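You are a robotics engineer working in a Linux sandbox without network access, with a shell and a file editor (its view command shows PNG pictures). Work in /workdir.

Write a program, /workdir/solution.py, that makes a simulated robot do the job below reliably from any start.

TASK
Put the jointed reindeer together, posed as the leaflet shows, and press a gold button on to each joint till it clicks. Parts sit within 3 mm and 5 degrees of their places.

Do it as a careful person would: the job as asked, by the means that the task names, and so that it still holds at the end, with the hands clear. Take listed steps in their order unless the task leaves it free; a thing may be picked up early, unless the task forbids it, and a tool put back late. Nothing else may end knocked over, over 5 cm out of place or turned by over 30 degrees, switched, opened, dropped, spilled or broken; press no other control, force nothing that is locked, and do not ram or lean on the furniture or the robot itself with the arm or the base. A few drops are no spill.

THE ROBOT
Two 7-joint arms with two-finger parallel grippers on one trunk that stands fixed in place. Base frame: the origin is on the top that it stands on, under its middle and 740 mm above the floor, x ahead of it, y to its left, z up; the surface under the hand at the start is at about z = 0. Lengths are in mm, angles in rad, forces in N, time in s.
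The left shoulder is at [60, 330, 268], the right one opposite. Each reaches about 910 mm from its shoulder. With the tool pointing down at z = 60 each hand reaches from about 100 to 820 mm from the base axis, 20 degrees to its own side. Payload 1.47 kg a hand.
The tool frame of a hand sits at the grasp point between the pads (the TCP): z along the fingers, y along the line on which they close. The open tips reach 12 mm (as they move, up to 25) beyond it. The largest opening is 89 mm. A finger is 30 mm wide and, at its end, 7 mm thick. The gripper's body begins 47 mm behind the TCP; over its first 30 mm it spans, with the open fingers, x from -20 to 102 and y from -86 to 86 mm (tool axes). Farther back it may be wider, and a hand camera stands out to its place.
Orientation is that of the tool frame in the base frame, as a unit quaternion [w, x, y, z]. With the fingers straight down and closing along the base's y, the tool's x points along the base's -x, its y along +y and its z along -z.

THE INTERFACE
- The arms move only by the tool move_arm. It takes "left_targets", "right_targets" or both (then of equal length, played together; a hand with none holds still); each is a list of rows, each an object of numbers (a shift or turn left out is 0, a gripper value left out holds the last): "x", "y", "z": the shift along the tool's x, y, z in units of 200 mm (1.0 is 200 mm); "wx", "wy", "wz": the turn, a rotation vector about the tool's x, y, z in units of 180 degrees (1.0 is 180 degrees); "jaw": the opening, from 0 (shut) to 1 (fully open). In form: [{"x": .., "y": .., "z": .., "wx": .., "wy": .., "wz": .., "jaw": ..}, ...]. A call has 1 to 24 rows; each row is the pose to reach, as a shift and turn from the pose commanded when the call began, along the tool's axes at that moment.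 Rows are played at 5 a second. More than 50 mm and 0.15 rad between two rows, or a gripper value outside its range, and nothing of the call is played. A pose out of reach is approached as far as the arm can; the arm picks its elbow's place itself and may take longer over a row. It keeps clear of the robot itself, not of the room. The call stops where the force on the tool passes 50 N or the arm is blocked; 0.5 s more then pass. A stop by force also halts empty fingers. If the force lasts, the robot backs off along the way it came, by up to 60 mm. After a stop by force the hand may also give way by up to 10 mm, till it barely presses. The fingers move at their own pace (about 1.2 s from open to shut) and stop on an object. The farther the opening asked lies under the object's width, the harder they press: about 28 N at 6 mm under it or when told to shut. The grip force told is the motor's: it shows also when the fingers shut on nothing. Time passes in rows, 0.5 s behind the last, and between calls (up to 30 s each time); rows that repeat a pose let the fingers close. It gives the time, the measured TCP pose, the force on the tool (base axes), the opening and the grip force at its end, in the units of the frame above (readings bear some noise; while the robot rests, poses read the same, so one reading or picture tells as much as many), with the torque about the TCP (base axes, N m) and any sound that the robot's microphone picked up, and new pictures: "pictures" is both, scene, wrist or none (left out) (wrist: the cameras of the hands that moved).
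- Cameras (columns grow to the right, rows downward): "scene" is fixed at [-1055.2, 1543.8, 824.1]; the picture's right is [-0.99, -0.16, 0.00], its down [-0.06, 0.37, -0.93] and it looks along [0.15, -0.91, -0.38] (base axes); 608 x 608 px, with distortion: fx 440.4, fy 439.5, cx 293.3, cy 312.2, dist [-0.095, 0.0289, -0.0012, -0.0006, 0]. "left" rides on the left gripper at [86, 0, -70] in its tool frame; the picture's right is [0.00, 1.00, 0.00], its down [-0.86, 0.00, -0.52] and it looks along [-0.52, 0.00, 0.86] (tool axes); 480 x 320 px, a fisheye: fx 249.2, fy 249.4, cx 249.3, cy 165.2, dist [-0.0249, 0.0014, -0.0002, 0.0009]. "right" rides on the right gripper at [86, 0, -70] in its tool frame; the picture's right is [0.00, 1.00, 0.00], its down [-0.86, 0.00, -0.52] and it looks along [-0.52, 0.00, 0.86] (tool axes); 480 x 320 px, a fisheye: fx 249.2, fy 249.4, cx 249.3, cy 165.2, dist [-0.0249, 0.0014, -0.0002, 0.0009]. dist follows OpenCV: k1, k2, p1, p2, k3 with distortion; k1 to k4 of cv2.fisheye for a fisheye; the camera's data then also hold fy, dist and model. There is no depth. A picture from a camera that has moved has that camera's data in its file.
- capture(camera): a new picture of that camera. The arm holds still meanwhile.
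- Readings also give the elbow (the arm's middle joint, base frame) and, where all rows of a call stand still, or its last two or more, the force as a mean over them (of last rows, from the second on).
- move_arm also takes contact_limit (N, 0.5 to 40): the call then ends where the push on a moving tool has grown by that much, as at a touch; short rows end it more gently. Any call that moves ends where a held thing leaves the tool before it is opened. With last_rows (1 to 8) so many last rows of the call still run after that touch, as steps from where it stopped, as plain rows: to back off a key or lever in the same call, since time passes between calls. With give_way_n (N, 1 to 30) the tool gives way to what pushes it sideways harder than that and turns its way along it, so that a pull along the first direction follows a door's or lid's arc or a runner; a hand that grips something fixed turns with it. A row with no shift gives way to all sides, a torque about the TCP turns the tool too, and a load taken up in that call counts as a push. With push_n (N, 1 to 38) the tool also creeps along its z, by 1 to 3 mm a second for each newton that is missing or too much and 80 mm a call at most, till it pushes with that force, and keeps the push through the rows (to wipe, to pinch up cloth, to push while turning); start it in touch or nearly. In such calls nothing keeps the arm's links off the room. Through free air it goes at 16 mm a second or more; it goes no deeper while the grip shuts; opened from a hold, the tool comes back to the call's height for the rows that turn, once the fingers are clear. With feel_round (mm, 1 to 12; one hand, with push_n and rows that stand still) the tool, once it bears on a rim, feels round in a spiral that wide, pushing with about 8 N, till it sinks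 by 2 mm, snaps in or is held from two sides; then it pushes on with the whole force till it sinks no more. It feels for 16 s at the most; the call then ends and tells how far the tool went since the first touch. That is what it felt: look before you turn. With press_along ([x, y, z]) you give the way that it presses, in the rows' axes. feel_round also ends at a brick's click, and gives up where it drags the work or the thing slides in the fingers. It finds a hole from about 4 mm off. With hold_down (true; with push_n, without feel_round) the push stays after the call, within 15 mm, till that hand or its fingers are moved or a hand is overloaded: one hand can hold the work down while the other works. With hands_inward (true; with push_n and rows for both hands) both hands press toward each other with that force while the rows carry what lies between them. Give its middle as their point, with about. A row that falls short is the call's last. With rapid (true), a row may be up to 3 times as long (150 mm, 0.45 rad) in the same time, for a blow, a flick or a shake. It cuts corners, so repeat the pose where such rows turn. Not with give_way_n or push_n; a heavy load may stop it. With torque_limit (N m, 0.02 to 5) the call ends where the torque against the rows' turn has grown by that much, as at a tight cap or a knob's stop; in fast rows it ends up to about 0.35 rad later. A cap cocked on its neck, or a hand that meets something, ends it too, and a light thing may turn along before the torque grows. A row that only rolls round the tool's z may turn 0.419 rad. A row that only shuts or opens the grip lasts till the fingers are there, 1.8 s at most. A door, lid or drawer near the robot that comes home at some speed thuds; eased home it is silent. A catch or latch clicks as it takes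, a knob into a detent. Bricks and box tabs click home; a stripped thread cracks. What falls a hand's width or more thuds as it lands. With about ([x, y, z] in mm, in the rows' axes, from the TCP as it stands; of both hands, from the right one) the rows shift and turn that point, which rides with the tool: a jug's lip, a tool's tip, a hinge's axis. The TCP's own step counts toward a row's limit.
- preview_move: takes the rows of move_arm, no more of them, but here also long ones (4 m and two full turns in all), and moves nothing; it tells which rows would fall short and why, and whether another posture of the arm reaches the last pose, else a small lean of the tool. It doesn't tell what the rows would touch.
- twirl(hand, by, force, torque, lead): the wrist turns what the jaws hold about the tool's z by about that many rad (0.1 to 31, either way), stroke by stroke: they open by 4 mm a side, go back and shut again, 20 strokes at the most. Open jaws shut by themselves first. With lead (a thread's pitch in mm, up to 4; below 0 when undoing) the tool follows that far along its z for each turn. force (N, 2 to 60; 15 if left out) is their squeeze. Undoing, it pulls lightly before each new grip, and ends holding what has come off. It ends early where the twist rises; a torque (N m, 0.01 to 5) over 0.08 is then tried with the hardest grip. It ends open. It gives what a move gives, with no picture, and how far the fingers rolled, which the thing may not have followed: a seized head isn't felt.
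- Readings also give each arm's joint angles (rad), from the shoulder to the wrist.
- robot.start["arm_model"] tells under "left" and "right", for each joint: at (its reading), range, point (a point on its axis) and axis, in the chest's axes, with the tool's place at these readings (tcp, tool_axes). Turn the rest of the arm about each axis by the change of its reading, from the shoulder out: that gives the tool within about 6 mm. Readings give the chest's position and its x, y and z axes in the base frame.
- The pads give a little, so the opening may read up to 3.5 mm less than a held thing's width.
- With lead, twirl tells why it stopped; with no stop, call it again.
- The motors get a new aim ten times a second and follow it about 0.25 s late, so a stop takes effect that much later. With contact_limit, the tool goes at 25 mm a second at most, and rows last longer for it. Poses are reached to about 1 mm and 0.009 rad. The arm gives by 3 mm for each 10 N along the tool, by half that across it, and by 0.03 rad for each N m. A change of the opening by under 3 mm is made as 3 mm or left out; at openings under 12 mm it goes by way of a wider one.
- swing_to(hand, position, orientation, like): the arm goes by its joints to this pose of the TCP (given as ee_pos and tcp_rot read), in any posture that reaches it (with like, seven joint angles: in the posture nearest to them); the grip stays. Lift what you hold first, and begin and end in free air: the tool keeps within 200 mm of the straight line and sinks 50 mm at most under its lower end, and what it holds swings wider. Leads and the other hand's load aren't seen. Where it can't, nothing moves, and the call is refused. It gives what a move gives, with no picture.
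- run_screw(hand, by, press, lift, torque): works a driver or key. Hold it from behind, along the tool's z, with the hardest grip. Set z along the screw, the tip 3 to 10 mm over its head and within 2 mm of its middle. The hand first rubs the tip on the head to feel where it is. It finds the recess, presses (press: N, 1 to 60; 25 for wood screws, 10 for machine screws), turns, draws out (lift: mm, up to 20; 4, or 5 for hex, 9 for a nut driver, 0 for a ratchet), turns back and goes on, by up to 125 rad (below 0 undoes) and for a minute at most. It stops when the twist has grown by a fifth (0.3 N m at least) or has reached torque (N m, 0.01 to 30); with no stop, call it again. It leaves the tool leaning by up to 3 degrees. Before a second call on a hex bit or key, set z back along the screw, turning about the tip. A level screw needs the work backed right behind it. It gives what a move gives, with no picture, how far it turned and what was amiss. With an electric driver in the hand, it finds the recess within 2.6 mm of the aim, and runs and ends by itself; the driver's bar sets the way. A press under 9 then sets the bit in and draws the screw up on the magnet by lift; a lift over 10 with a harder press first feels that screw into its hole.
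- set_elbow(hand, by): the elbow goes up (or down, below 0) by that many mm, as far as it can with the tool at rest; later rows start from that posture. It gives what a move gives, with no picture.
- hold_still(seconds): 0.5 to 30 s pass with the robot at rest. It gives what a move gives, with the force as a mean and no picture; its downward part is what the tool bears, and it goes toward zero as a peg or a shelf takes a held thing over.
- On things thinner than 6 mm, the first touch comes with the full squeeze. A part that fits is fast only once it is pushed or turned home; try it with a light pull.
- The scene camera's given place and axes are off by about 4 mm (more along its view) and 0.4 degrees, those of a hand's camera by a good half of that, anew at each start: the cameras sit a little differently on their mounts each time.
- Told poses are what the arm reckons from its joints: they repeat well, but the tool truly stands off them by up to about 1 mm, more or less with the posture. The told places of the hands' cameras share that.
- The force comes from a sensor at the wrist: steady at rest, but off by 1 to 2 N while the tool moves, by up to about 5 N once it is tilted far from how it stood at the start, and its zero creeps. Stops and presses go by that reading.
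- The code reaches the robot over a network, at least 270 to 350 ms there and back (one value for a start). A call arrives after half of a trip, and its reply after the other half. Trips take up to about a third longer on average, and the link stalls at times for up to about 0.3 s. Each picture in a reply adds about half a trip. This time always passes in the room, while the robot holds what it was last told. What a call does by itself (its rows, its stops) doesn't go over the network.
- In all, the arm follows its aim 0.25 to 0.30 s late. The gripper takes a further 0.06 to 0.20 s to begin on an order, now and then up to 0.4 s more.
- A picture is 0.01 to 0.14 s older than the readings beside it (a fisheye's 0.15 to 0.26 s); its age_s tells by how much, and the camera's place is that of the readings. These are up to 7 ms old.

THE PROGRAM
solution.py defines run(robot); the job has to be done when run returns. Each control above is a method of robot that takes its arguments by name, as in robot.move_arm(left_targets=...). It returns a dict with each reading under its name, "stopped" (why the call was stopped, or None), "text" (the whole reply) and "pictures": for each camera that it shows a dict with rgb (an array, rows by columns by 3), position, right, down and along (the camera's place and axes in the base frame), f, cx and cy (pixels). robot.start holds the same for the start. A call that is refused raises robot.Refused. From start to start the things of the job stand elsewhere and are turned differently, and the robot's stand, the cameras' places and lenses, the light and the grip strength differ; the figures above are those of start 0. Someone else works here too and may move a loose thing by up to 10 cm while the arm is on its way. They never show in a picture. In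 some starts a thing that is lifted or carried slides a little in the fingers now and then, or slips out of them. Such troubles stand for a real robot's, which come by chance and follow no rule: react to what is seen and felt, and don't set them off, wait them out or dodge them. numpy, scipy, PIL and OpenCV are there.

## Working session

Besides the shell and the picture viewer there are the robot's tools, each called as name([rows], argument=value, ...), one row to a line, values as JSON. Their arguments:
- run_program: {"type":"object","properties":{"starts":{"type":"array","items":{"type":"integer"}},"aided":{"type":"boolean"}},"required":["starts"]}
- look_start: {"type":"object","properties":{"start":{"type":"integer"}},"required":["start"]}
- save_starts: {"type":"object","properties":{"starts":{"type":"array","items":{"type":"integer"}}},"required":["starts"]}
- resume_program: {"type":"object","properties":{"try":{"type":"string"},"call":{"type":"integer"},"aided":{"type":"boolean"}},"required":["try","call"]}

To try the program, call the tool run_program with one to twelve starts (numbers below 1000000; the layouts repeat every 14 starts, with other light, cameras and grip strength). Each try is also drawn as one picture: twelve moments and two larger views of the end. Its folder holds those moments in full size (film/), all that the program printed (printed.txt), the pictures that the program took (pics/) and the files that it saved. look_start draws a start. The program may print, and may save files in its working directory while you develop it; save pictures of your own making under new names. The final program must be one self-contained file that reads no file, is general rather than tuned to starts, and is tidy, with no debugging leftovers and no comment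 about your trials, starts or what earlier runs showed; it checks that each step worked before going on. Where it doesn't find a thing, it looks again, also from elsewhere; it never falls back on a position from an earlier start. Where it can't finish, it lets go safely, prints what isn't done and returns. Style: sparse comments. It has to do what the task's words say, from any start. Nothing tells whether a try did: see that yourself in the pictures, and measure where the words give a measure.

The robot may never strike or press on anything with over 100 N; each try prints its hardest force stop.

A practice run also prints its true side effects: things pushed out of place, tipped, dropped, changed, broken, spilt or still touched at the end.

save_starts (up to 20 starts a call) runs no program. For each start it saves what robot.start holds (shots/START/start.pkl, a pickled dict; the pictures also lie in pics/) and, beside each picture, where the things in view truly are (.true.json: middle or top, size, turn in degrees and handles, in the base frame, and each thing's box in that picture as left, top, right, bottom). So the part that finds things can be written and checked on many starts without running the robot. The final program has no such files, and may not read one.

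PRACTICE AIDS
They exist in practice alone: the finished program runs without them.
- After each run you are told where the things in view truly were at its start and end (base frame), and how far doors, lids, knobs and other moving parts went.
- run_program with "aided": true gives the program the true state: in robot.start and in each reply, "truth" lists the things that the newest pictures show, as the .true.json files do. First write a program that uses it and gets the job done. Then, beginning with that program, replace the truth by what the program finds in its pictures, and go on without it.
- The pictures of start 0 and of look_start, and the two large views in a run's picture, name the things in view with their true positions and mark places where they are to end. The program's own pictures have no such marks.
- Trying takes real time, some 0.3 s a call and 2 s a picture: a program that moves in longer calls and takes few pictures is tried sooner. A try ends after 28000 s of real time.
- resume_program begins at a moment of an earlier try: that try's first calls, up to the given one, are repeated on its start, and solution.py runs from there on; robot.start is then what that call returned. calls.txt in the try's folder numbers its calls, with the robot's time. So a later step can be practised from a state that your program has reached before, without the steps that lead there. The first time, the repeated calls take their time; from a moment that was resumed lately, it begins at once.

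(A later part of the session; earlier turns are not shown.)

View /tmp/m.png

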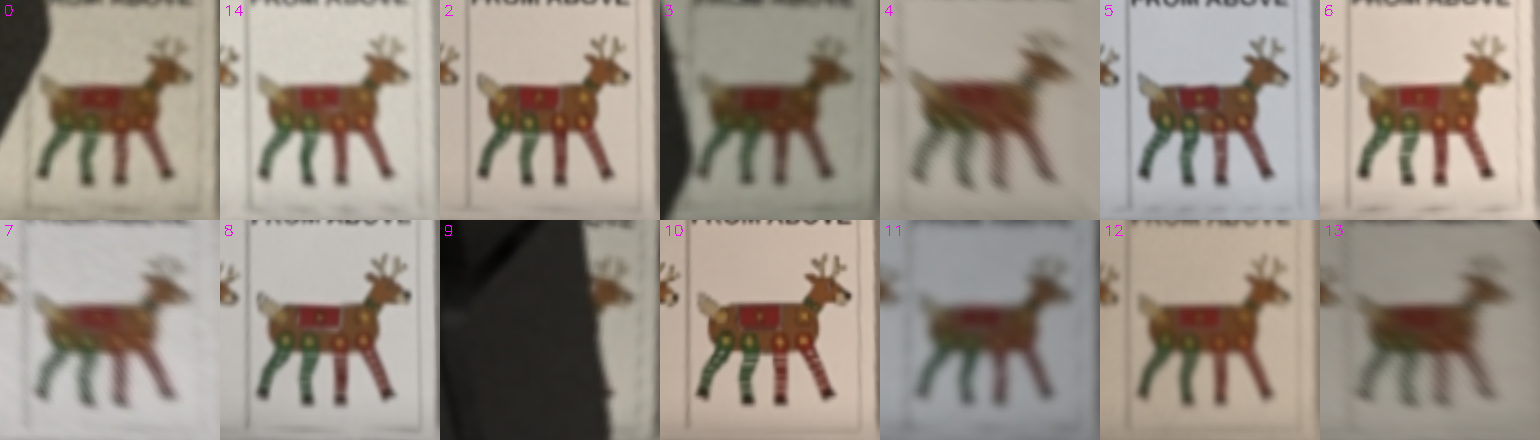

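```bash
cd /workdir; ls -la . dev runs; cat dev/kin.py
```

```text
.:
total 48
drwxr-xr-x  7 agent agent  4096 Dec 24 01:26 .
drwxr-xr-x 22 root  root   4096 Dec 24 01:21 ..
drwxr-xr-x  2 agent agent  4096 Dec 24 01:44 dev
drwxr-xr-x  2 agent agent  4096 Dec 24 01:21 pics
drwxr-xr-x  8 agent agent  4096 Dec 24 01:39 runs
drwxr-xr-x 29 agent agent  4096 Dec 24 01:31 shots
-rw-r--r--  1 agent agent 17633 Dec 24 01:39 solution.py
drwxr-xr-x  3 agent agent  4096 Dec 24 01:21 start0

dev:
total 124
drwxr-xr-x 2 agent agent  4096 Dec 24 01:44 .
drwxr-xr-x 7 agent agent  4096 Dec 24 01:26 ..
-rw-r--r-- 1 agent agent  3089 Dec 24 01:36 arm0.py
-rw-r--r-- 1 agent agent  2227 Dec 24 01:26 base.py
-rw-r--r-- 1 agent agent  1650 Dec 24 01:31 cam.py
-rw-r--r-- 1 agent agent   767 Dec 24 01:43 dbg.py
-rw-r--r-- 1 agent agent   840 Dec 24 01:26 e1.py
-rw-r--r-- 1 agent agent  1371 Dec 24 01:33 e2.py
-rw-r--r-- 1 agent agent   450 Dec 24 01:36 e3.py
-rw-r--r-- 1 agent agent  2058 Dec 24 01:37 e4.py
-rw-r--r-- 1 agent agent  1651 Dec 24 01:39 e5.py
-rw-r--r-- 1 agent agent  1600 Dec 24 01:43 fitshapes.py
-rw-r--r-- 1 agent agent  2084 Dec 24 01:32 geo.py
-rw-r--r-- 1 agent agent  1370 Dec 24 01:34 geo2.py
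-rw-r--r-- 1 agent agent 12893 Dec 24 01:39 kin.py
-rw-r--r-- 1 agent agent   976 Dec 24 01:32 kin0.py
-rw-r--r-- 1 agent agent   538 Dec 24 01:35 lay.py
-rw-r--r-- 1 agent agent  1695 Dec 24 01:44 leaf.py
-rw-r--r-- 1 agent agent  1218 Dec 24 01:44 leaf2.py
-rw-r--r-- 1 agent agent   617 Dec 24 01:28 mont.py
-rw-r--r-- 1 agent agent   735 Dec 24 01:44 pegs.py
-rw-r--r-- 1 agent agent   764 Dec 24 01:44 pegs2.py
-rw-r--r-- 1 agent agent  1474 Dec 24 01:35 reach.py
-rw-r--r-- 1 agent agent  1294 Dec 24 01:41 rect.py
-rw-r--r-- 1 agent agent  1946 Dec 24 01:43 refine.py
-rw-r--r-- 1 agent agent  3393 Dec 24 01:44 shapes.py
-rw-r--r-- 1 agent agent  7490 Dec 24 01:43 vis.py

runs:
total 32
drwxr-xr-x 8 agent agent 4096 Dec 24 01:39 .
drwxr-xr-x 7 agent agent 4096 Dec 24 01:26 ..
drwxr-xr-x 3 agent agent 4096 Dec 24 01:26 002_start6
drwxr-xr-x 4 agent agent 4096 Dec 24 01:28 003_start6
drwxr-xr-x 4 agent agent 4096 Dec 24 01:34 005_start1
drwxr-xr-x 4 agent agent 4096 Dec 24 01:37 006_start7
drwxr-xr-x 4 agent agent 4096 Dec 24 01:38 007_start7
drwxr-xr-x 4 agent agent 4096 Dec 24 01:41 008_start10
import numpy as np
from scipy.spatial.transform import Rotation

SIDES = ('left', 'right')
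UP = np.array([0., 0., 1.])
OPEN = 88.9
LENS = np.array([86., 0., -70.])
SIGHT = np.array([-0.517, 0., 0.856])
EFFORT = np.array([0.8, 0.8, 0.7, 0.7, 0.4, 0.5, 0.25])
LEAST_GAP, TRAVEL_GAP, TRAVEL_FLOOR = 6., 20., 20.

# Capsules (link, end, end, radius) of the right arm stretched upward, from its shoulder.
ARM_SHAPE = [(1, (0, -15, 0), (0, -15, 0), 52), (2, (0, 65, 0), (0, 65, 0), 50), (2, (0, 70, 40), (0, 60, 110), 45),
             (2, (0, 20, 130), (0, 0, 165), 50), (3, (0, 0, 190), (52, 10, 293), 50),
             (4, (52, -60, 293), (-20, -55, 375), 45), (4, (-25, -30, 400), (-25, 0, 420), 48),
             (5, (-25, 0, 460), (-25, 0, 510), 42), (5, (-25, -45, 540), (-25, -62, 635), 34),
             (6, (-25, 0, 635), (-101, 0, 640), 42), (6, (-101, 0, 670), (-101, 0, 720), 40)]
HAND_SHAPE = [((0, 0, -140), (0, 0, -85), 40), ((0, -22, -85), (0, 22, -85), 34), ((50, 0, -112), (80, 0, -85), 13),
              ((88, 0, -76), (88, 0, -76), 20)]
FOOT_SHAPE = [((0, 0, -268), (0, 0, -268), 64), ((0, 0, -235), (0, 0, -35), 50), ((-60, 0, -235), (-78, 0, -235), 24)]
MAST_SHAPE = [((0, 0, 10), (0, 0, 45), 56), ((-95, 0, 92), (50, 0, 92), 34), ((0, 0, 110), (-155, 0, 690), 27),
              ((-120, -30, 790), (-120, 30, 790), 65)]


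def turn(axis, angle):
    angle = np.asarray(angle, float)
    i, j = (axis + 1) % 3, (axis + 2) % 3
    R = np.zeros(angle.shape + (3, 3))
    R[..., axis, axis] = 1
    R[..., i, i] = R[..., j, j] = np.cos(angle)
    R[..., j, i] = np.sin(angle)
    R[..., i, j] = -np.sin(angle)
    return R


def wrap(angle):
    return (angle + np.pi) % (2 * np.pi) - np.pi


def apply(R, v):
    return (R @ np.asarray(v, float)[..., None])[..., 0]


def back(R):
    return np.swapaxes(R, -1, -2)


def norm(v):
    return np.linalg.norm(v, axis=-1)


def pointing(heading, lean=0.):
    """Fingers down, the camera's side toward the heading; a lean raises the camera."""
    return turn(2, heading) @ turn(1, -lean) @ np.diag([1., -1., -1.])


def tip_reach(width):
    """The fingers swing on links, so their tips come forward as they shut."""
    return np.sqrt(55. ** 2 - (width / 2 - 9.) ** 2) - 30.


def balls_of(capsules):
    out = []
    for a, b, r in capsules:
        a, b = np.array(a, float), np.array(b, float)
        out += [[*p, r] for p in np.linspace(a, b, int(np.ceil(norm(b - a) / r / 0.9)) + 1)]
    return np.array(out)


def hand_balls(width):
    y, z = width / 2, tip_reach(width)
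    fingers = [c for s in (-1, 1) for c in (
        ((-6, s * (y + 2), z - 7), (6, s * (y + 2), z - 7), 8), ((0, s * (y + 2), z - 22), (0, s * (y + 4), z - 34), 15),
        ((0, s * (y + 18), z - 52), (0, s * (y + 25), z - 65), 17))]
    return balls_of(HAND_SHAPE + fingers)


def gaps(a, ra, b, rb):
    d2 = (a * a).sum(-1)[..., :, None] + (b * b).sum(-1)[..., None, :] - 2 * a @ back(b)
    return np.sqrt(np.maximum(d2, 0)) - ra[:, None] - rb


class Chain:
    """One arm's kinematics, from the model that the robot tells."""

    def __init__(self, start, side):
        model = start['arm_model'][side]
        chest, origin = np.array(start['chest axes']).T, np.array(start['chest position'])
        axes, points = np.array(model['axis']) @ chest.T, np.array(model['point']) @ chest.T + origin
        tcp, tool = chest @ model['tcp'] + origin, chest @ np.array(model['tool_axes']).T
        for k, angle in enumerate(model['at']):
            R, p = Rotation.from_rotvec(-angle * axes[k] / norm(axes[k])).as_matrix(), points[k].copy()
            axes[k:], points[k:] = axes[k:] @ R.T, (points[k:] - p) @ R.T + p
            tcp, tool = R @ (tcp - p) + p, R @ tool
        self.points, self.tcp, self.tool = points, tcp, Rotation.from_matrix(tool).as_matrix()
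        self.shoulder = points[0]
        self.about = np.abs(axes).argmax(1)
        self.sign = np.sign(axes[range(7), self.about])
        self.low, self.high = np.array(model['range']).T
        parts = [(link, balls_of([shape])) for link, *shape in ARM_SHAPE]
        self.link = np.concatenate([[link] * len(b) for link, b in parts])
        self.shape = np.vstack([b for _, b in parts]) * [1, self.sign[0], 1, 1] + [*self.shoulder, 0]
        self.foot = balls_of(FOOT_SHAPE) + [*self.shoulder, 0]

    def frames(self, q):
        q = np.asarray(q, float)
        R, t = [np.broadcast_to(np.eye(3), q.shape[:-1] + (3, 3))], [np.zeros(q.shape[:-1] + (3,))]
        for k, p in enumerate(self.points):
            step = turn(self.about[k], self.sign[k] * q[..., k])
            t.append(t[-1] + apply(R[-1], p - step @ p))
            R.append(R[-1] @ step)
        return np.stack(R, -3), np.stack(t, -2)

    def pose(self, q):
        R, t = self.frames(q)
        return R[..., 7, :, :] @ self.tcp + t[..., 7, :], R[..., 7, :, :] @ self.tool

    def balls(self, q, hand):
        R, t = self.frames(q)
        link = np.r_[self.link, [7] * len(hand)]
        rest = np.vstack([self.shape[:, :3], hand[:, :3] @ self.tool.T + self.tcp])
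        return apply(R[..., link, :, :], rest) + t[..., link, :], np.r_[self.shape[:, 3], hand[:, 3]], link

    def slack(self, q):
        return np.minimum(q - self.low, self.high - q).min(-1)

    def postures(self, p, R, step=0.04):
        """All postures for a pose, swept over the last joint."""
        S, E, W, F = self.points[[0, 3, 4, 6]]
        u, v, G = E - S, W - E, R @ self.tool.T
        q7 = np.tile(np.arange(self.low[6], self.high[6], step), 2)
        branch = np.repeat([1, -1], len(q7) // 2)
        G6 = G @ turn(2, -q7)
        reach = S - p - G @ (F - self.tcp) - G6 @ (W - F)
        with np.errstate(invalid='ignore'):
            bend = np.arccos(((reach ** 2).sum(1) - u @ u - v @ v) / (2 * norm(u) * norm(v)))
            q4 = np.arctan2(u[0], u[2]) - np.arctan2(v[0], v[2]) + bend
            s4, s6 = -turn(1, -q4) @ u - v, apply(back(G6), reach)
            q6 = wrap(branch * np.arccos(s4[:, 2] / np.hypot(s6[:, 0], s6[:, 2])) - np.arctan2(s6[:, 0], s6[:, 2]))
        s5 = apply(turn(1, q6), s6)
        q5 = wrap(np.arctan2(s4[:, 1], s4[:, 0]) - np.arctan2(s5[:, 1], s5[:, 0]))
        G3 = G6 @ back(turn(1, q4) @ turn(2, q5) @ turn(1, q6))
        q1, q3 = np.arctan2(G3[:, 1, 2], G3[:, 0, 2]), np.arctan2(G3[:, 2, 1], -G3[:, 2, 0])
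        q2 = np.arccos(np.clip(G3[:, 2, 2], -1, 1))
        q = np.vstack([np.c_[q1, q2, q3, q4, q5, q6, q7],
                       np.c_[wrap(q1 + np.pi), -q2, wrap(q3 + np.pi), q4, q5, q6, q7]]) * self.sign
        q = q[np.isfinite(q).all(1)]
        return q[self.slack(q) > 0.03]

    def follow(self, q, p, R):
        """The postures passed when the tool goes straight to a pose with the least joint motion."""
        q = np.array(q, float, ndmin=2)
        p0, R0 = self.pose(q)
        spin = Rotation.from_matrix(R @ back(R0)).as_rotvec()
        count = int(max(norm(p - p0).max() / 15, norm(spin).max() / 0.08)) + 1
        path = []
        for share in np.r_[np.arange(1, count + 1) / count, 1]:
            F, t = self.frames(q)
            at, tool = F[:, 7] @ self.tcp + t[:, 7], F[:, 7] @ self.tool
            axes = np.stack([F[:, k, :, self.about[k]] * self.sign[k] for k in range(7)], 1)
            arms = at[:, None] - apply(F[:, :7], self.points) - t[:, :7]
            J = back(np.concatenate([np.cross(axes, arms) / 300, axes], 2))
            aim = Rotation.from_rotvec(spin * share).as_matrix() @ R0
            miss = np.c_[(p0 + (p - p0) * share - at) / 300, Rotation.from_matrix(aim @ back(tool)).as_rotvec()]
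            q = q + (back(J) @ np.linalg.solve(J @ back(J) + 1e-4 * np.eye(6), miss[..., None]))[..., 0]
            path.append(q)
        return np.stack(path, 1)


class Room:
    """The space that the arms may use: a box, less the stands behind the mat's closed sides."""

    def __init__(self, low, high, edges):
        self.low, self.high, self.edges = np.array(low, float), np.array(high, float), edges

    def gap(self, c, r):
        free = np.minimum(c[..., :2] - self.low, self.high - c[..., :2]).min(-1)
        for way, edge in self.edges:
            front = (way * (edge - c[..., 0]) + 0.36 * c[..., 2]) * 0.94
            free = np.minimum(free, np.maximum(front, c[..., 2] - 270))
        return free - r


class Space:
    """Clearance and paths for one arm while the other stands still."""

    def __init__(self, chain, hand, fixed, room):
        self.chain, self.hand, self.fixed, self.room = chain, hand, fixed, room

    def clearance(self, q, floor=None):
        c, r, link = self.chain.balls(q, self.hand)
        foot, moving = self.chain.foot, link > 1
        out = [gaps(c[..., moving, :], r[moving], self.fixed[:, :3], self.fixed[:, 3]).min((-1, -2)) - 12,
               gaps(c[..., link > 2, :], r[link > 2], foot[:, :3], foot[:, 3]).min((-1, -2)) - 14,
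               self.room.gap(c, r).min(-1), (c[..., link < 7, 2] - r[link < 7]).min(-1) - 50]
        for a, b in ((link > 4, link < 3), (link == 7, (link == 3) | (link == 4))):
            out.append(gaps(c[..., a, :], r[a], c[..., b, :], r[b]).min((-1, -2)) - 14)
        if floor is not None:
            out.append((c[..., 2] - r).min(-1) - floor)
        return np.min(out, 0)

    def choices(self, poses, now, keep=12):
        """(cost, posture at the first pose) of the best ways to run through the poses in straight lines."""
        q = self.chain.postures(*poses[-1])
        if not len(q):
            return []

        def cost(path):
            clear, slack = self.clearance(path).min(1), self.chain.slack(path).min(1)
            moved = np.abs(path[:, 0] - now) @ EFFORT + 2 * np.abs(np.diff(path, axis=1)).sum(1)[:, :6].max(1)
            total = moved + np.maximum(35 - clear, 0) * 0.25 + np.maximum(0.35 - slack, 0) * 15 + self.oddness(path[:, 0])
            return np.where((clear > LEAST_GAP) & (slack > 0.06), total, np.inf)

        first = cost(q[:, None])
        picked = []
        for i in np.argsort(first):
            if np.isfinite(first[i]) and len(picked) < keep and all(np.abs(q[i] - q[j]).max() > 0.25 for j in picked):
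                picked.append(i)
        if not picked:
            return []
        path = q[picked][:, None]
        for pose in poses[-2::-1]:
            path = np.concatenate([path, self.chain.follow(path[:, -1], *pose)], 1)
        total = cost(path[:, ::-1])
        good = np.isfinite(total) & (norm(self.chain.pose(path[:, -1])[0] - poses[0][0]) < 2)
        return [(total[i], path[i, -1]) for i in np.argsort(total) if good[i]]

    def oddness(self, q):
        """Postures with a low elbow, a twisted upper arm or a flipped wrist are hard to get out of."""
        R, t = self.chain.frames(q)
        elbow = (R[:, 3] @ self.chain.points[3] + t[:, 3])[:, 2]
        return np.maximum(480 - elbow, 0) / 60 + np.abs(q[:, 4]) + 2 * np.maximum(np.abs(q[:, 2]) - 1.2, 0)

    def route(self, start, goal, rng, floor=TRAVEL_FLOOR, tries=500):
        """Postures that lead from start to goal along free straight lines in joint space, or None."""
        ends = np.array([start, goal])
        have = self.clearance(ends, floor)

        def free(a, b):
            q = np.linspace(a, b, int(np.abs(b - a) @ EFFORT / 0.035) + 2)
            need = np.minimum((have + 40 * np.abs(q[:, None] - ends)[..., :6].max(-1)).min(1), TRAVEL_GAP) - 2
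            bad = np.flatnonzero(self.clearance(q, floor) < need)
            return (q[-1], True) if not len(bad) else (q[max(bad[0] - 2, 0)], False)

        if free(start, goal)[1]:
            return [goal]
        trees = [[(ends[0], None)], [(ends[1], None)]]
        for n in range(tries):
            spread = rng.uniform(0.1, min(0.3 + n / 60, 1.5))
            aim = np.clip(start + (goal - start) * rng.random() + spread * rng.normal(size=7),
                          self.chain.low + 0.1, self.chain.high - 0.1)
            for tree in trees[::1 if n % 2 else -1]:
                near = tree[int((np.abs(np.array([node[0] for node in tree]) - aim) @ EFFORT).argmin())]
                aim, met = free(near[0], aim)
                tree.append((aim, near))
            if met:
                break
        else:
            return None
        path = []
        for tree in trees:
            node, path = tree[-1], path[::-1]
            while node:
                path.append(node[0])
                node = node[1]
        for _ in range(40):
            i, j = sorted(rng.choice(len(path) - 1, 2))
            a, b = (path[k] + (path[k + 1] - path[k]) * rng.random() for k in (i, j))
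            if j > i and free(a, b)[1]:
                path[i + 1:j + 1] = [a, b]
        out = [0]
        while out[-1] < len(path) - 1:
            out.append(next(j for j in range(len(path) - 1, out[-1], -1) if j == out[-1] + 1 or free(path[out[-1]], path[j])[1]))
        return [path[i] for i in out[1:]]
```

```bash
cd /workdir; cat dev/arm0.py; cat dev/shapes.py; cat dev/vis.py
```

```text
np.set_printoptions(suppress=True,precision=2,linewidth=200)
def extra(d):
    return ' / '.join(l for l in d['text'].split('\n') if not l.startswith(('left_','right_','chest','head pan','truth')) and 'allow a turn' not in l)[:400]
class Arm:
    def __init__(s,robot,side,room):
        s.r=robot; s.side=side; s.room=room; s.chain=Chain(robot.start,side); s.take(robot.start); s.cp=s.p.copy(); s.cR=s.R.copy(); s.rng=np.random.default_rng(0)
    def take(s,d):
        s.d=d; s.p=np.array(d[s.side+'_ee_pos']); s.R=Rotation.from_quat(np.roll(d[s.side+'_tcp_rot'],-1)).as_matrix(); s.q=np.array(d[s.side+'_joint angles'])
        s.f=np.array(d[s.side+'_ft_force']); s.w=d[s.side+'_grip_width']
    def space(s,w=None):
        o=s.other; c,r,_=o.chain.balls(o.q,hand_balls(o.w))
        return Space(s.chain,hand_balls(w or s.w),np.vstack([np.c_[c,r],o.chain.foot,balls_of(MAST_SHAPE)]),s.room)
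    def rows(s,p,R,jaw=None,step=45,astep=0.14):
        d=s.cR.T@(np.array(p,float)-s.cp); w=Rotation.from_matrix(s.cR.T@R).as_rotvec()
        n=max(1,int(np.ceil(max(np.linalg.norm(d)/step,np.linalg.norm(w)/astep))))
        out=[]
        for i in range(1,n+1):
            a=d*i/n/200; b=w*i/n/np.pi
            r=dict(x=a[0],y=a[1],z=a[2],wx=b[0],wy=b[1],wz=b[2])
            if jaw is not None: r['jaw']=min(jaw/OPEN,1)
            out.append({k:float(v) for k,v in r.items()})
        return out
    def go(s,p=None,R=None,jaw=None,step=30,hold=0,**kw):
        R=s.cR if R is None else R; p=np.array(s.cp if p is None else p,float)
        rows=s.rows(p,R,jaw,step); pred=s.chain.follow(s.q,p,R)[0,-1]
        d=s.r.move_arm(**{s.side+'_targets':rows+[rows[-1]]*hold},**kw); s.take(d)
        s.cp,s.cR=p,R
        e=s.p-p
        print(s.side,'go',p.round(1),'err',e.round(1),np.round(Rotation.from_matrix(s.R@R.T).as_rotvec()*1000),'dq',np.abs(s.q-pred).max().round(2),'clr',int(s.space().clearance(s.q)),'f',s.f,'w',s.w,d[s.side+'_grip_force'],d['stopped'] or '',extra(d))
        if d['stopped'] or np.linalg.norm(e)>5: s.cp,s.cR=s.p.copy(),s.R.copy()
        return d
    def travel(s,goal):
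        path=s.space().route(s.q,goal,s.rng)
        if path is None: print('no route'); return False
        for q in path:
            p,R=s.chain.pose(q)
            try: d=s.r.swing_to(hand=s.side,position=p.tolist(),orientation=np.roll(Rotation.from_matrix(R).as_quat(),1).tolist(),like=q.tolist())
            except s.r.Refused as e: print('refused',s.q,q,e); return False
            s.take(d); s.cp,s.cR=p,R
            print(s.side,'swing',q,'dq',np.abs(s.q-q).max().round(2),'err',s.p-p,'clr',int(s.space().clearance(s.q)),d['stopped'] or '',extra(d))
        return True
    def reach(s,seqs,w=None):
        sp=s.space(w); c=sorted([(c,i,q) for i,ps in enumerate(seqs) for c,q in sp.choices(ps,s.q)],key=lambda x:x[0])
        for cost,i,q in c[:3]:
            print('try',i,round(cost,1))
            if s.travel(q): return seqs[i]
        print('unreachable')
def arms(robot,room):
    L,R=Arm(robot,'left',room),Arm(robot,'right',room); L.other,R.other=R,L; return L,R
DRAWINGS = {'body': ([('brown',
            [(-64.76, 17.6, 16.16), (-49.02, 1.67, 33.76), (-49.11, 19.83, 15.91), (2.44, -0.13, 34.12), (29.98, 19.96, 16.45), (60.92, 17.56, 17.78),
             (46.74, 1.61, 34.86), (-59.87, 2.48, 23.01), (57.68, 3.97, 23.79), (-25.09, -0.06, 33.07), (25.0, -0.01, 33.02)])],
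          [('white', [(-28.47, 10.2, 12.13), (16.6, 9.96, 11.81), (16.53, 40.0, 12.03), (-28.44, 40.0, 11.94)]),
           ('red', [(-28.77, 9.98, 8.12), (16.42, 10.05, 8.41), (16.49, 40.0, 8.39), (-28.51, 40.0, 8.42)]),
           ('gold', [(-6.11, 29.58, 0.0), (-12.5, 9.97, 0.0), (-1.47, 17.13, 0.0)]), ('gold', [(-16.18, 22.05, 0.0), (4.34, 22.13, 0.0), (-6.06, 13.65, 0.0)]),
           ('gold', [(-5.72, 29.16, 0.0), (0.47, 9.81, 0.0), (-11.06, 17.54, 0.0)])]),
 'head': ([('cream', [(18.47, 59.98, 3.1), (12.65, 74.89, 3.11)]), ('cream', [(12.37, 74.53, 3.57), (16.27, 91.6, 3.07)]),
           ('cream', [(13.18, 73.87, 3.15), (0.33, 81.86, 3.02)]), ('cream', [(30.95, 60.02, 3.12), (35.77, 74.46, 3.09)]),
           ('cream', [(36.29, 74.57, 3.23), (33.31, 91.44, 3.12)]), ('cream', [(35.19, 72.75, 3.13), (47.18, 81.74, 3.0)]),
           ('brown', [(-0.03, 0.04, 14.05), (20.91, 43.32, 14.0)]), ('brown', [(24.14, 43.79, 17.95), (51.92, 36.73, 10.08)]),
           ('brown', [(13.19, 52.54, 5.02), (0.34, 57.67, 5.52), (-6.86, 58.89, 2.02)]), ('black', [(59.18, 40.68, 4.93)])],
          [('cream', [(51.01, 34.69, 10.94)]), ('black', [(59.18, 40.68, 4.93)]), ('white', [(30.17, 48.77, 4.19)]), ('black', [(31.44, 48.8, 2.0)]),
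           ('green', [(-8.07, 26.02, 3.97), (25.08, 10.17, 4.05)]), ('gold', [(14.98, 14.79, 3.53)]), ('hole', [(-0.06, -0.03, 2.76)])]),
 'tail': ([('cream', [(0.03, 0.15, 11.1), (-1.97, 26.14, 10.72), (4.36, 43.3, 3.43)])], [('white', [(3.92, 44.29, 13.5)]), ('hole', [(-0.01, -0.05, 2.73)])]),
 'hind leg': ([('green', [(-0.12, 0.06, 12.99), (2.7, -21.82, 11.18)]), ('green', [(2.85, -21.79, 11.05), (-7.29, -51.78, 8.13)]),
               ('green', [(-7.42, -51.03, 8.09), (-3.86, -80.03, 7.66)]),
               ('dark', [(-11.52, -81.21, 0.0), (5.3, -81.42, 0.0), (8.84, -92.29, 0.0), (-11.71, -92.25, 0.0)])],
              [('white', [(-20.0, -20.5, 2.72), (20.0, -20.67, 2.62)]), ('white', [(-20.0, -33.49, 2.7), (20.0, -33.7, 2.54)]),
               ('white', [(-20.0, -46.58, 2.6), (20.0, -46.7, 2.56)]), ('white', [(-20.0, -59.62, 2.63), (20.0, -59.61, 2.61)]),
               ('white', [(-20.0, -72.55, 2.54), (20.0, -72.77, 2.68)]), ('hole', [(-0.14, -0.05, 2.66)])]),
 'foreleg': ([('red', [(-0.02, 0.18, 11.94), (1.37, -47.73, 8.49)]), ('red', [(1.89, -46.77, 8.71), (-0.44, -80.86, 7.76)]),
              ('dark', [(-8.65, -81.27, 0.0), (7.99, -81.51, 0.0), (11.76, -92.43, 0.0), (-8.71, -92.26, 0.0)])],
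             [('white', [(-20.0, -20.28, 2.66), (20.0, -20.77, 2.67)]), ('white', [(-20.0, -33.46, 2.72), (20.0, -33.74, 2.65)]),
              ('white', [(-20.0, -46.67, 2.68), (20.0, -46.68, 2.61)]), ('white', [(-20.0, -59.58, 2.63), (20.0, -59.81, 2.62)]),
              ('white', [(-20.0, -72.63, 2.64), (20.0, -72.75, 2.61)]), ('hole', [(-0.02, -0.02, 2.66)])])}
COLOURS = dict(brown=(184, 118, 66), red=(190, 62, 55), green=(82, 130, 78), white=(230, 218, 205), gold=(205, 155, 60),
               cream=(240, 210, 168), dark=(80, 58, 48), black=(55, 52, 52), hole=(50, 35, 25), mat=(112, 113, 115))
THICK = 4.
import cv2
from kin import *
from shapes import *


def frame(p=(0, 0, 0), R=np.eye(3)):
    T = np.eye(4)
    T[:3, :3], T[:3, 3] = R, p
    return T


def flat(x, y, z, yaw):
    return frame((x, y, z), turn(2, yaw))


def nudge(v):
    return frame(v[:3], Rotation.from_rotvec(v[3:]).as_matrix())


def carry(T, points):
    return np.asarray(points, float) @ T[:3, :3].T + T[:3, 3]


def yaw_of(T):
    return np.arctan2(T[1, 0], T[0, 0])


def hull(circles):
    around = np.linspace(0, 2 * np.pi, 72, endpoint=False)
    points = np.vstack([np.c_[x + r * np.cos(around), y + r * np.sin(around)] for x, y, r in circles])
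    return cv2.convexHull(points.astype(np.float32))[:, 0].astype(float)


def inside(polygon, points):
    side = np.roll(polygon, -1, 0) - polygon
    out = np.c_[side[:, 1], -side[:, 0]]
    return (points[..., :2] @ out.T <= (polygon * out).sum(1)).all(-1)


class Plate:
    """A flat painted part. Its frame lies in its top face."""

    def __init__(self, name, spacing=1.5):
        self.name = name
        self.solid, self.paint = ([(c, hull(circles)) for c, circles in group] for group in DRAWINGS[name])
        points, normals = [], []
        for _, polygon in self.solid + self.paint:
            ring = np.vstack([polygon, polygon[0]])
            side = np.diff(ring, axis=0)
            run = np.r_[0, np.cumsum(norm(side))]
            at = np.arange(0.3, run[-1], min(spacing, run[-1] / 20))
            points.append(np.c_[np.interp(at, run, ring[:, 0]), np.interp(at, run, ring[:, 1]), 0 * at])
            way = (side / norm(side)[:, None])[np.searchsorted(run, at) - 1]
            normals.append(np.c_[way[:, 1], -way[:, 0], 0 * at])
        points, normals = np.vstack(points), np.vstack(normals)
        deep, within, beyond, far = (self.colour_at(points + normals * d) for d in (-1.5, -0.15, 0.15, 1.5))
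        keep = (within != beyond).any(1) & within.any(1) & (deep == within).all(1) & (far == beyond).all(1)
        self.points, self.normals, self.within, self.beyond = points[keep], normals[keep], within[keep], beyond[keep]
        self.rim = ~self.beyond.any(1)

    def covers(self, points):
        return np.any([inside(polygon, points) for _, polygon in self.solid], 0)

    def colour_at(self, points):
        out = np.zeros(points.shape[:-1] + (3,))
        for colour, polygon in self.solid + self.paint:
            out[inside(polygon, points)] = COLOURS[colour]
        return out * self.covers(points)[..., None]

    def edges(self, eye):
        """Clean edges as seen from the eye: points, outward normals and the change of colour, where known."""
        wall = ((eye - self.points) * self.normals).sum(1) / max(eye[2], 1) * THICK
        keep = ~self.rim | (wall < 0.3)
        change = (self.beyond - self.within) * ~self.rim[:, None]
        return self.points[keep], self.normals[keep], change[keep]


class View:
    """A hand camera's picture; pose takes the camera's frame to the base frame."""

    def __init__(self, picture, fix=np.eye(4)):
        axes = Rotation.from_matrix(np.c_[picture['right'], picture['down'], picture['along']]).as_matrix()
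        self.told = frame(picture['position'], axes)
        self.pose = self.told @ fix
        self.focal, self.centre = np.array([picture['f'], picture['fy']]), np.array([picture['cx'], picture['cy']])
        self.dist = np.r_[np.array(picture['dist'], float)[::-1], 1]
        self.rgb = cv2.GaussianBlur(np.asarray(picture['rgb'], np.float32), (0, 0), 0.6)
        rows, cols = np.indices(self.rgb.shape[:2])
        self.clear = (norm((np.dstack([cols, rows]) - self.centre) / self.focal) < 0.95).astype(np.uint8)
        self.clear[:3] = self.clear[-3:] = self.clear[:, :3] = self.clear[:, -3:] = 0

    def pixels(self, c):
        radius = np.hypot(c[..., 0], c[..., 1]) + 1e-9
        angle = np.minimum(np.arctan2(radius, c[..., 2]), 1.5)
        return self.centre + self.focal * c[..., :2] * (angle * np.polyval(self.dist, angle ** 2) / radius)[..., None]

    def project(self, points):
        return self.pixels(carry(np.linalg.inv(self.pose), points))

    def sample(self, image, uv):
        return cv2.remap(image, np.array(uv, np.float32, ndmin=3), None, cv2.INTER_LINEAR).reshape(uv.shape[:-1] + image.shape[2:])

    def match(self, model, seen, span):
        """Looks for the model's edges up to span pixels from where the pose `seen` (camera frame) puts them."""
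        points, normals, change = model.edges(np.linalg.inv(seen)[:3, 3])
        uv = self.pixels(carry(seen, points))
        along = self.pixels(carry(seen, points + 0.1 * np.cross(UP, normals))) - uv
        along /= norm(along)[:, None] + 1e-9
        across = along[:, ::-1] * [1, -1]
        across *= np.sign(((self.pixels(carry(seen, points + 0.1 * normals)) - uv) * across).sum(1))[:, None]
        shown = self.sample(self.clear, uv) > 0
        steps = np.arange(-span - 1, span + 1.1, 0.5)
        line = uv[:, None] + steps[:, None] * across[:, None]
        profile = sum(self.sample(self.rgb, line + s * along[:, None]) for s in (-1, 0, 1)) / 3
        slope = (profile[:, 2:] - profile[:, :-2]) / (profile.mean((1, 2))[:, None, None] + 15)
        known = change.any(1)
        strength = np.where(known[:, None], (slope * (change / (norm(change)[:, None] + 1e-9))[:, None]).sum(2), norm(slope))
        a, b, c = strength[:, :-2], strength[:, 1:-1], strength[:, 2:]
        score = b * ((b >= a) & (b > c)) * np.exp(-0.7 * (steps[2:-2] / span) ** 2)
        k, n = score.argmax(1), np.arange(len(uv))
        a, b, c = a[n, k], b[n, k], c[n, k]
        shift = steps[k + 2] + 0.25 * np.clip((a - c) / np.minimum(a - 2 * b + c, -1e-6), -1, 1)
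        weight = np.clip((b - 0.04) / 0.1, 0, 1) * (score[n, k] > 0) * np.where(known, 1, 0.7)
        return points[shown], (uv + shift[:, None] * across)[shown], across[shown], weight[shown]


def adjust(sights, sigma, spans=(6, 4, 2.5, 2)):
    """Fits parameters with prior spread sigma. A sight is (view, model, function from parameters to pose in the camera).

    Returns the parameters, the share of visible edges that were met, and the number of visible edges."""
    sigma = np.array(sigma, float)
    x, share, count = np.zeros(len(sigma)), 0., 0
    for span in spans:
        found = [view.match(model, seen(x * sigma), span) for view, model, seen in sights]
        weight = np.concatenate([f[3] for f in found])
        count = len(weight)
        if count < 8:
            return x * sigma, 0., count

        def misses(x):
            return np.concatenate([((view.pixels(carry(seen(x * sigma), points)) - uv) * across).sum(1)
                                   for (view, _, seen), (points, uv, across, _) in zip(sights, found)])

        miss = misses(x)
        J = np.stack([(misses(x + 1e-3 * e) - miss) / 1e-3 for e in np.eye(len(x))], 1)
        step = np.zeros(len(x))
        for soft in np.geomspace(span, max(span / 5, 0.5), 8):
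            w = weight / (1 + ((miss + J @ step) / soft) ** 2) ** 2
            step = -np.linalg.solve(J.T @ (J * w[:, None]) + np.eye(len(x)), J.T @ (w * miss) + x)
        x += step
        share = np.mean((np.abs(miss + J @ step) < 1) & (weight > 0.2))
    return x * sigma, share, count


def locate(model, views, guess, sigma, spans=(6, 4, 2.5, 2)):
    sights = [(v, model, lambda x, T=np.linalg.inv(v.pose) @ guess: T @ nudge(x)) for v in views]
    x, share, count = adjust(sights, sigma, spans)
    return guess @ nudge(x), share, count
```

```bash
cd /workdir; cat dev/lay.py dev/cam.py dev/dbg.py dev/mont.py; cat dev/e5.py
```

```text
import json,glob,pickle,numpy as np
def layout(k):
    seen=[]
    for f in glob.glob('/workdir/shots/*/pics/*.true.json'):
        if int(f.split('/')[3])%14==k:
            for t in json.load(open(f))['things']:
                if not any(s['name']==t['name'] and np.hypot(*(np.array(s['centre'][:2])-t['centre'][:2]))<5 for s in seen): seen.append(t)
    return seen
MAT={k:(-35,383,-405,455) for k in (2,5,6,8,10,12)}; MAT.update({k:(-35,383,-810,50) for k in (0,3,4,7,9,11,13)}); MAT[1]=(-35,383,-500,358); MAT[4]=(-35,383,-710,150)
import numpy as np, cv2, json
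from PIL import Image
def load(f):
    d=json.load(open(f[:-4]+'.json')); d['rgb']=np.array(Image.open(f).convert('RGB'))
    for k in ('position','right','down','along','dist'): d[k]=np.array(d[k],float)
    return d
def axes(p):
    M=np.stack([p['right'],p['down'],p['along']],1); u,_,v=np.linalg.svd(M); return u@v
def project(p,P):
    c=(np.asarray(P,float)-p['position'])@axes(p); k=p['dist']
    r=np.hypot(c[...,0],c[...,1])+1e-12
    if p['model']=='fisheye':
        t=np.arctan2(r,c[...,2]); t2=t*t; s=t*(1+t2*(k[0]+t2*(k[1]+t2*(k[2]+t2*k[3]))))/r
        x,y=c[...,0]*s,c[...,1]*s
    else:
        z=np.maximum(c[...,2],1e-3); x,y=c[...,0]/z,c[...,1]/z; r2=x*x+y*y; s=1+k[0]*r2+k[1]*r2*r2+k[4]*r2**3
        x,y=x*s+2*k[2]*x*y+k[3]*(r2+2*x*x),y*s+k[2]*(r2+2*y*y)+2*k[3]*x*y
    return np.stack([p['cx']+p['f']*x,p['cy']+p['fy']*y],-1)
def ray(p,uv):
    uv=np.asarray(uv,float); K=np.array([[p['f'],0,p['cx']],[0,p['fy'],p['cy']],[0,0,1]])
    if p['model']=='fisheye': n=cv2.fisheye.undistortPoints(uv.reshape(-1,1,2),K,p['dist'])
    else: n=cv2.undistortPoints(uv.reshape(-1,1,2),K,p['dist'])
    n=n.reshape(-1,2); d=np.c_[n,np.ones(len(n))]@axes(p).T
    return (d/np.linalg.norm(d,axis=1,keepdims=True)).reshape(uv.shape[:-1]+(3,))
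def onz(p,uv,z=0):
    d=ray(p,uv); return p['position']+d*((z-p['position'][2])/d[...,2:])
def warp(p,o,ex,ey,w,h,inter=cv2.INTER_CUBIC):
    j,i=np.meshgrid(np.arange(w),np.arange(h)); P=np.asarray(o,float)+j[...,None]*np.asarray(ex,float)+i[...,None]*np.asarray(ey,float)
    uv=project(p,P).astype(np.float32); return cv2.remap(p['rgb'],uv[...,0],uv[...,1],inter)
from vis import *
from cam import load
from PIL import Image
np.set_printoptions(suppress=True,precision=2,linewidth=200)
def overlay(v,items,k=2,crop=None):
    im=cv2.resize(v.rgb*(0.6+0.4*v.clear[...,None]),None,fx=k,fy=k,interpolation=cv2.INTER_CUBIC).clip(0,255).astype(np.uint8)
    for m,T in items:
        s=np.linalg.inv(v.pose)@T; pts,uv,ac,w=v.match(m,s,2); pu=v.pixels(carry(s,pts)); e=((pu-uv)*ac).sum(1)
        for u,ee,ww in zip(pu,e,w): cv2.circle(im,tuple(int(round(x)) for x in (u+.5)*k-.5),1,(0,255,255) if abs(ee)<1 and ww>.2 else (255,0,255),-1)
    return im
def grid(ims,cols,out='/tmp/m.png'):
    ims=list(ims)+[ims[0]*0]*(-len(ims)%cols)
    Image.fromarray(np.vstack([np.hstack(ims[i:i+cols]) for i in range(0,len(ims),cols)])).save(out)
import sys
from PIL import Image, ImageDraw
def mont(files,cols,out,scale=1,rot=False):
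    ims=[Image.open(f).convert('RGB') for f in files]
    w,h=ims[0].size; w=int(w*scale);h=int(h*scale)
    M=Image.new('RGB',(w*cols,h*((len(ims)+cols-1)//cols)))
    for i,(im,f) in enumerate(zip(ims,files)):
        if rot: im=im.rotate(180)
        im=im.resize((w,h),Image.LANCZOS); ImageDraw.Draw(im).text((3,3),f.split('/')[-1],fill=(255,0,255))
        M.paste(im,((i%cols)*w,(i//cols)*h))
    M.save(out)
if __name__=='__main__':
    mont(sys.argv[4:],int(sys.argv[1]),'/tmp/m.png',float(sys.argv[2]),int(sys.argv[3]))
def view(A,t,dist,hs,lean=0.543):
    s=A.reach([[(np.array(t)-pointing(h,lean)@(LENS+SIGHT*dist)+UP*dz,pointing(h,lean)) for dz in (50,0)] for h in hs])
    if s: A.go(*s[1],hold=2,pictures='wrist'); A.go(*s[0])
def run(robot):
    L,R=arms(robot,Room([-600,-570],[620,620],[(1,383)]))
    allh=np.arange(0,6.28,.52); r=np.radians
    L.reach([[(np.array([300,420,300.]),pointing(h))] for h in allh])
    view(R,[192,-23,4],150,[0]); view(R,[192,-23,4],150,[1.57]);view(R,[192,-23,4],150,[-1.57])
    view(R,[228,-298,16],140,[r(95)]); view(R,[228,-298,16],140,[r(-85)]); view(R,[228,-298,16],140,[r(185)])
    view(R,[204,-204,16],135,[r(95)]); view(R,[204,-204,16],135,[r(-85)])
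    R.reach([[(np.array([200,-23,60.]),pointing(0))]])
    for h in (0,1.3,0,-1.3): R.go(R=pointing(h),hold=2,pictures='wrist')
    R.go([280,-100,60],pointing(0))
    for w in (88,70,40,14,0):
        R.go([280,-100,35],jaw=w,hold=5); R.go([280,-100,5],contact_limit=3,step=2); print('tip',tip_reach(w),R.p)
    R.go([280,-100,120],jaw=88)
    s=R.reach([[(np.array([60,-160,z]),pointing(h)) for z in (90,30)] for h in (0,-.3,.3)]); R.go(*s[1],hold=2,pictures='wrist'); R.go(*s[0])
    R.reach([[(np.array([130,-100,100.]),pointing(-.8))]]); robot.capture(camera='right')
    R.reach([[(np.array([300,-100,200.]),pointing(0))]])
    L.reach([[(np.array([300,0,170.]),pointing(1.57,-.9))]]); robot.capture(camera='left')
    R.go(jaw=20,hold=5); R.go(R=pointing(-1.57),hold=2); robot.capture(camera='left')
    R.reach([[(np.array([300,-330,300.]),pointing(h))] for h in allh])
    for t in ([267,228,16],[247,174,16]):
        for h in (71,-109): view(L,t,135,[r(h)])
```

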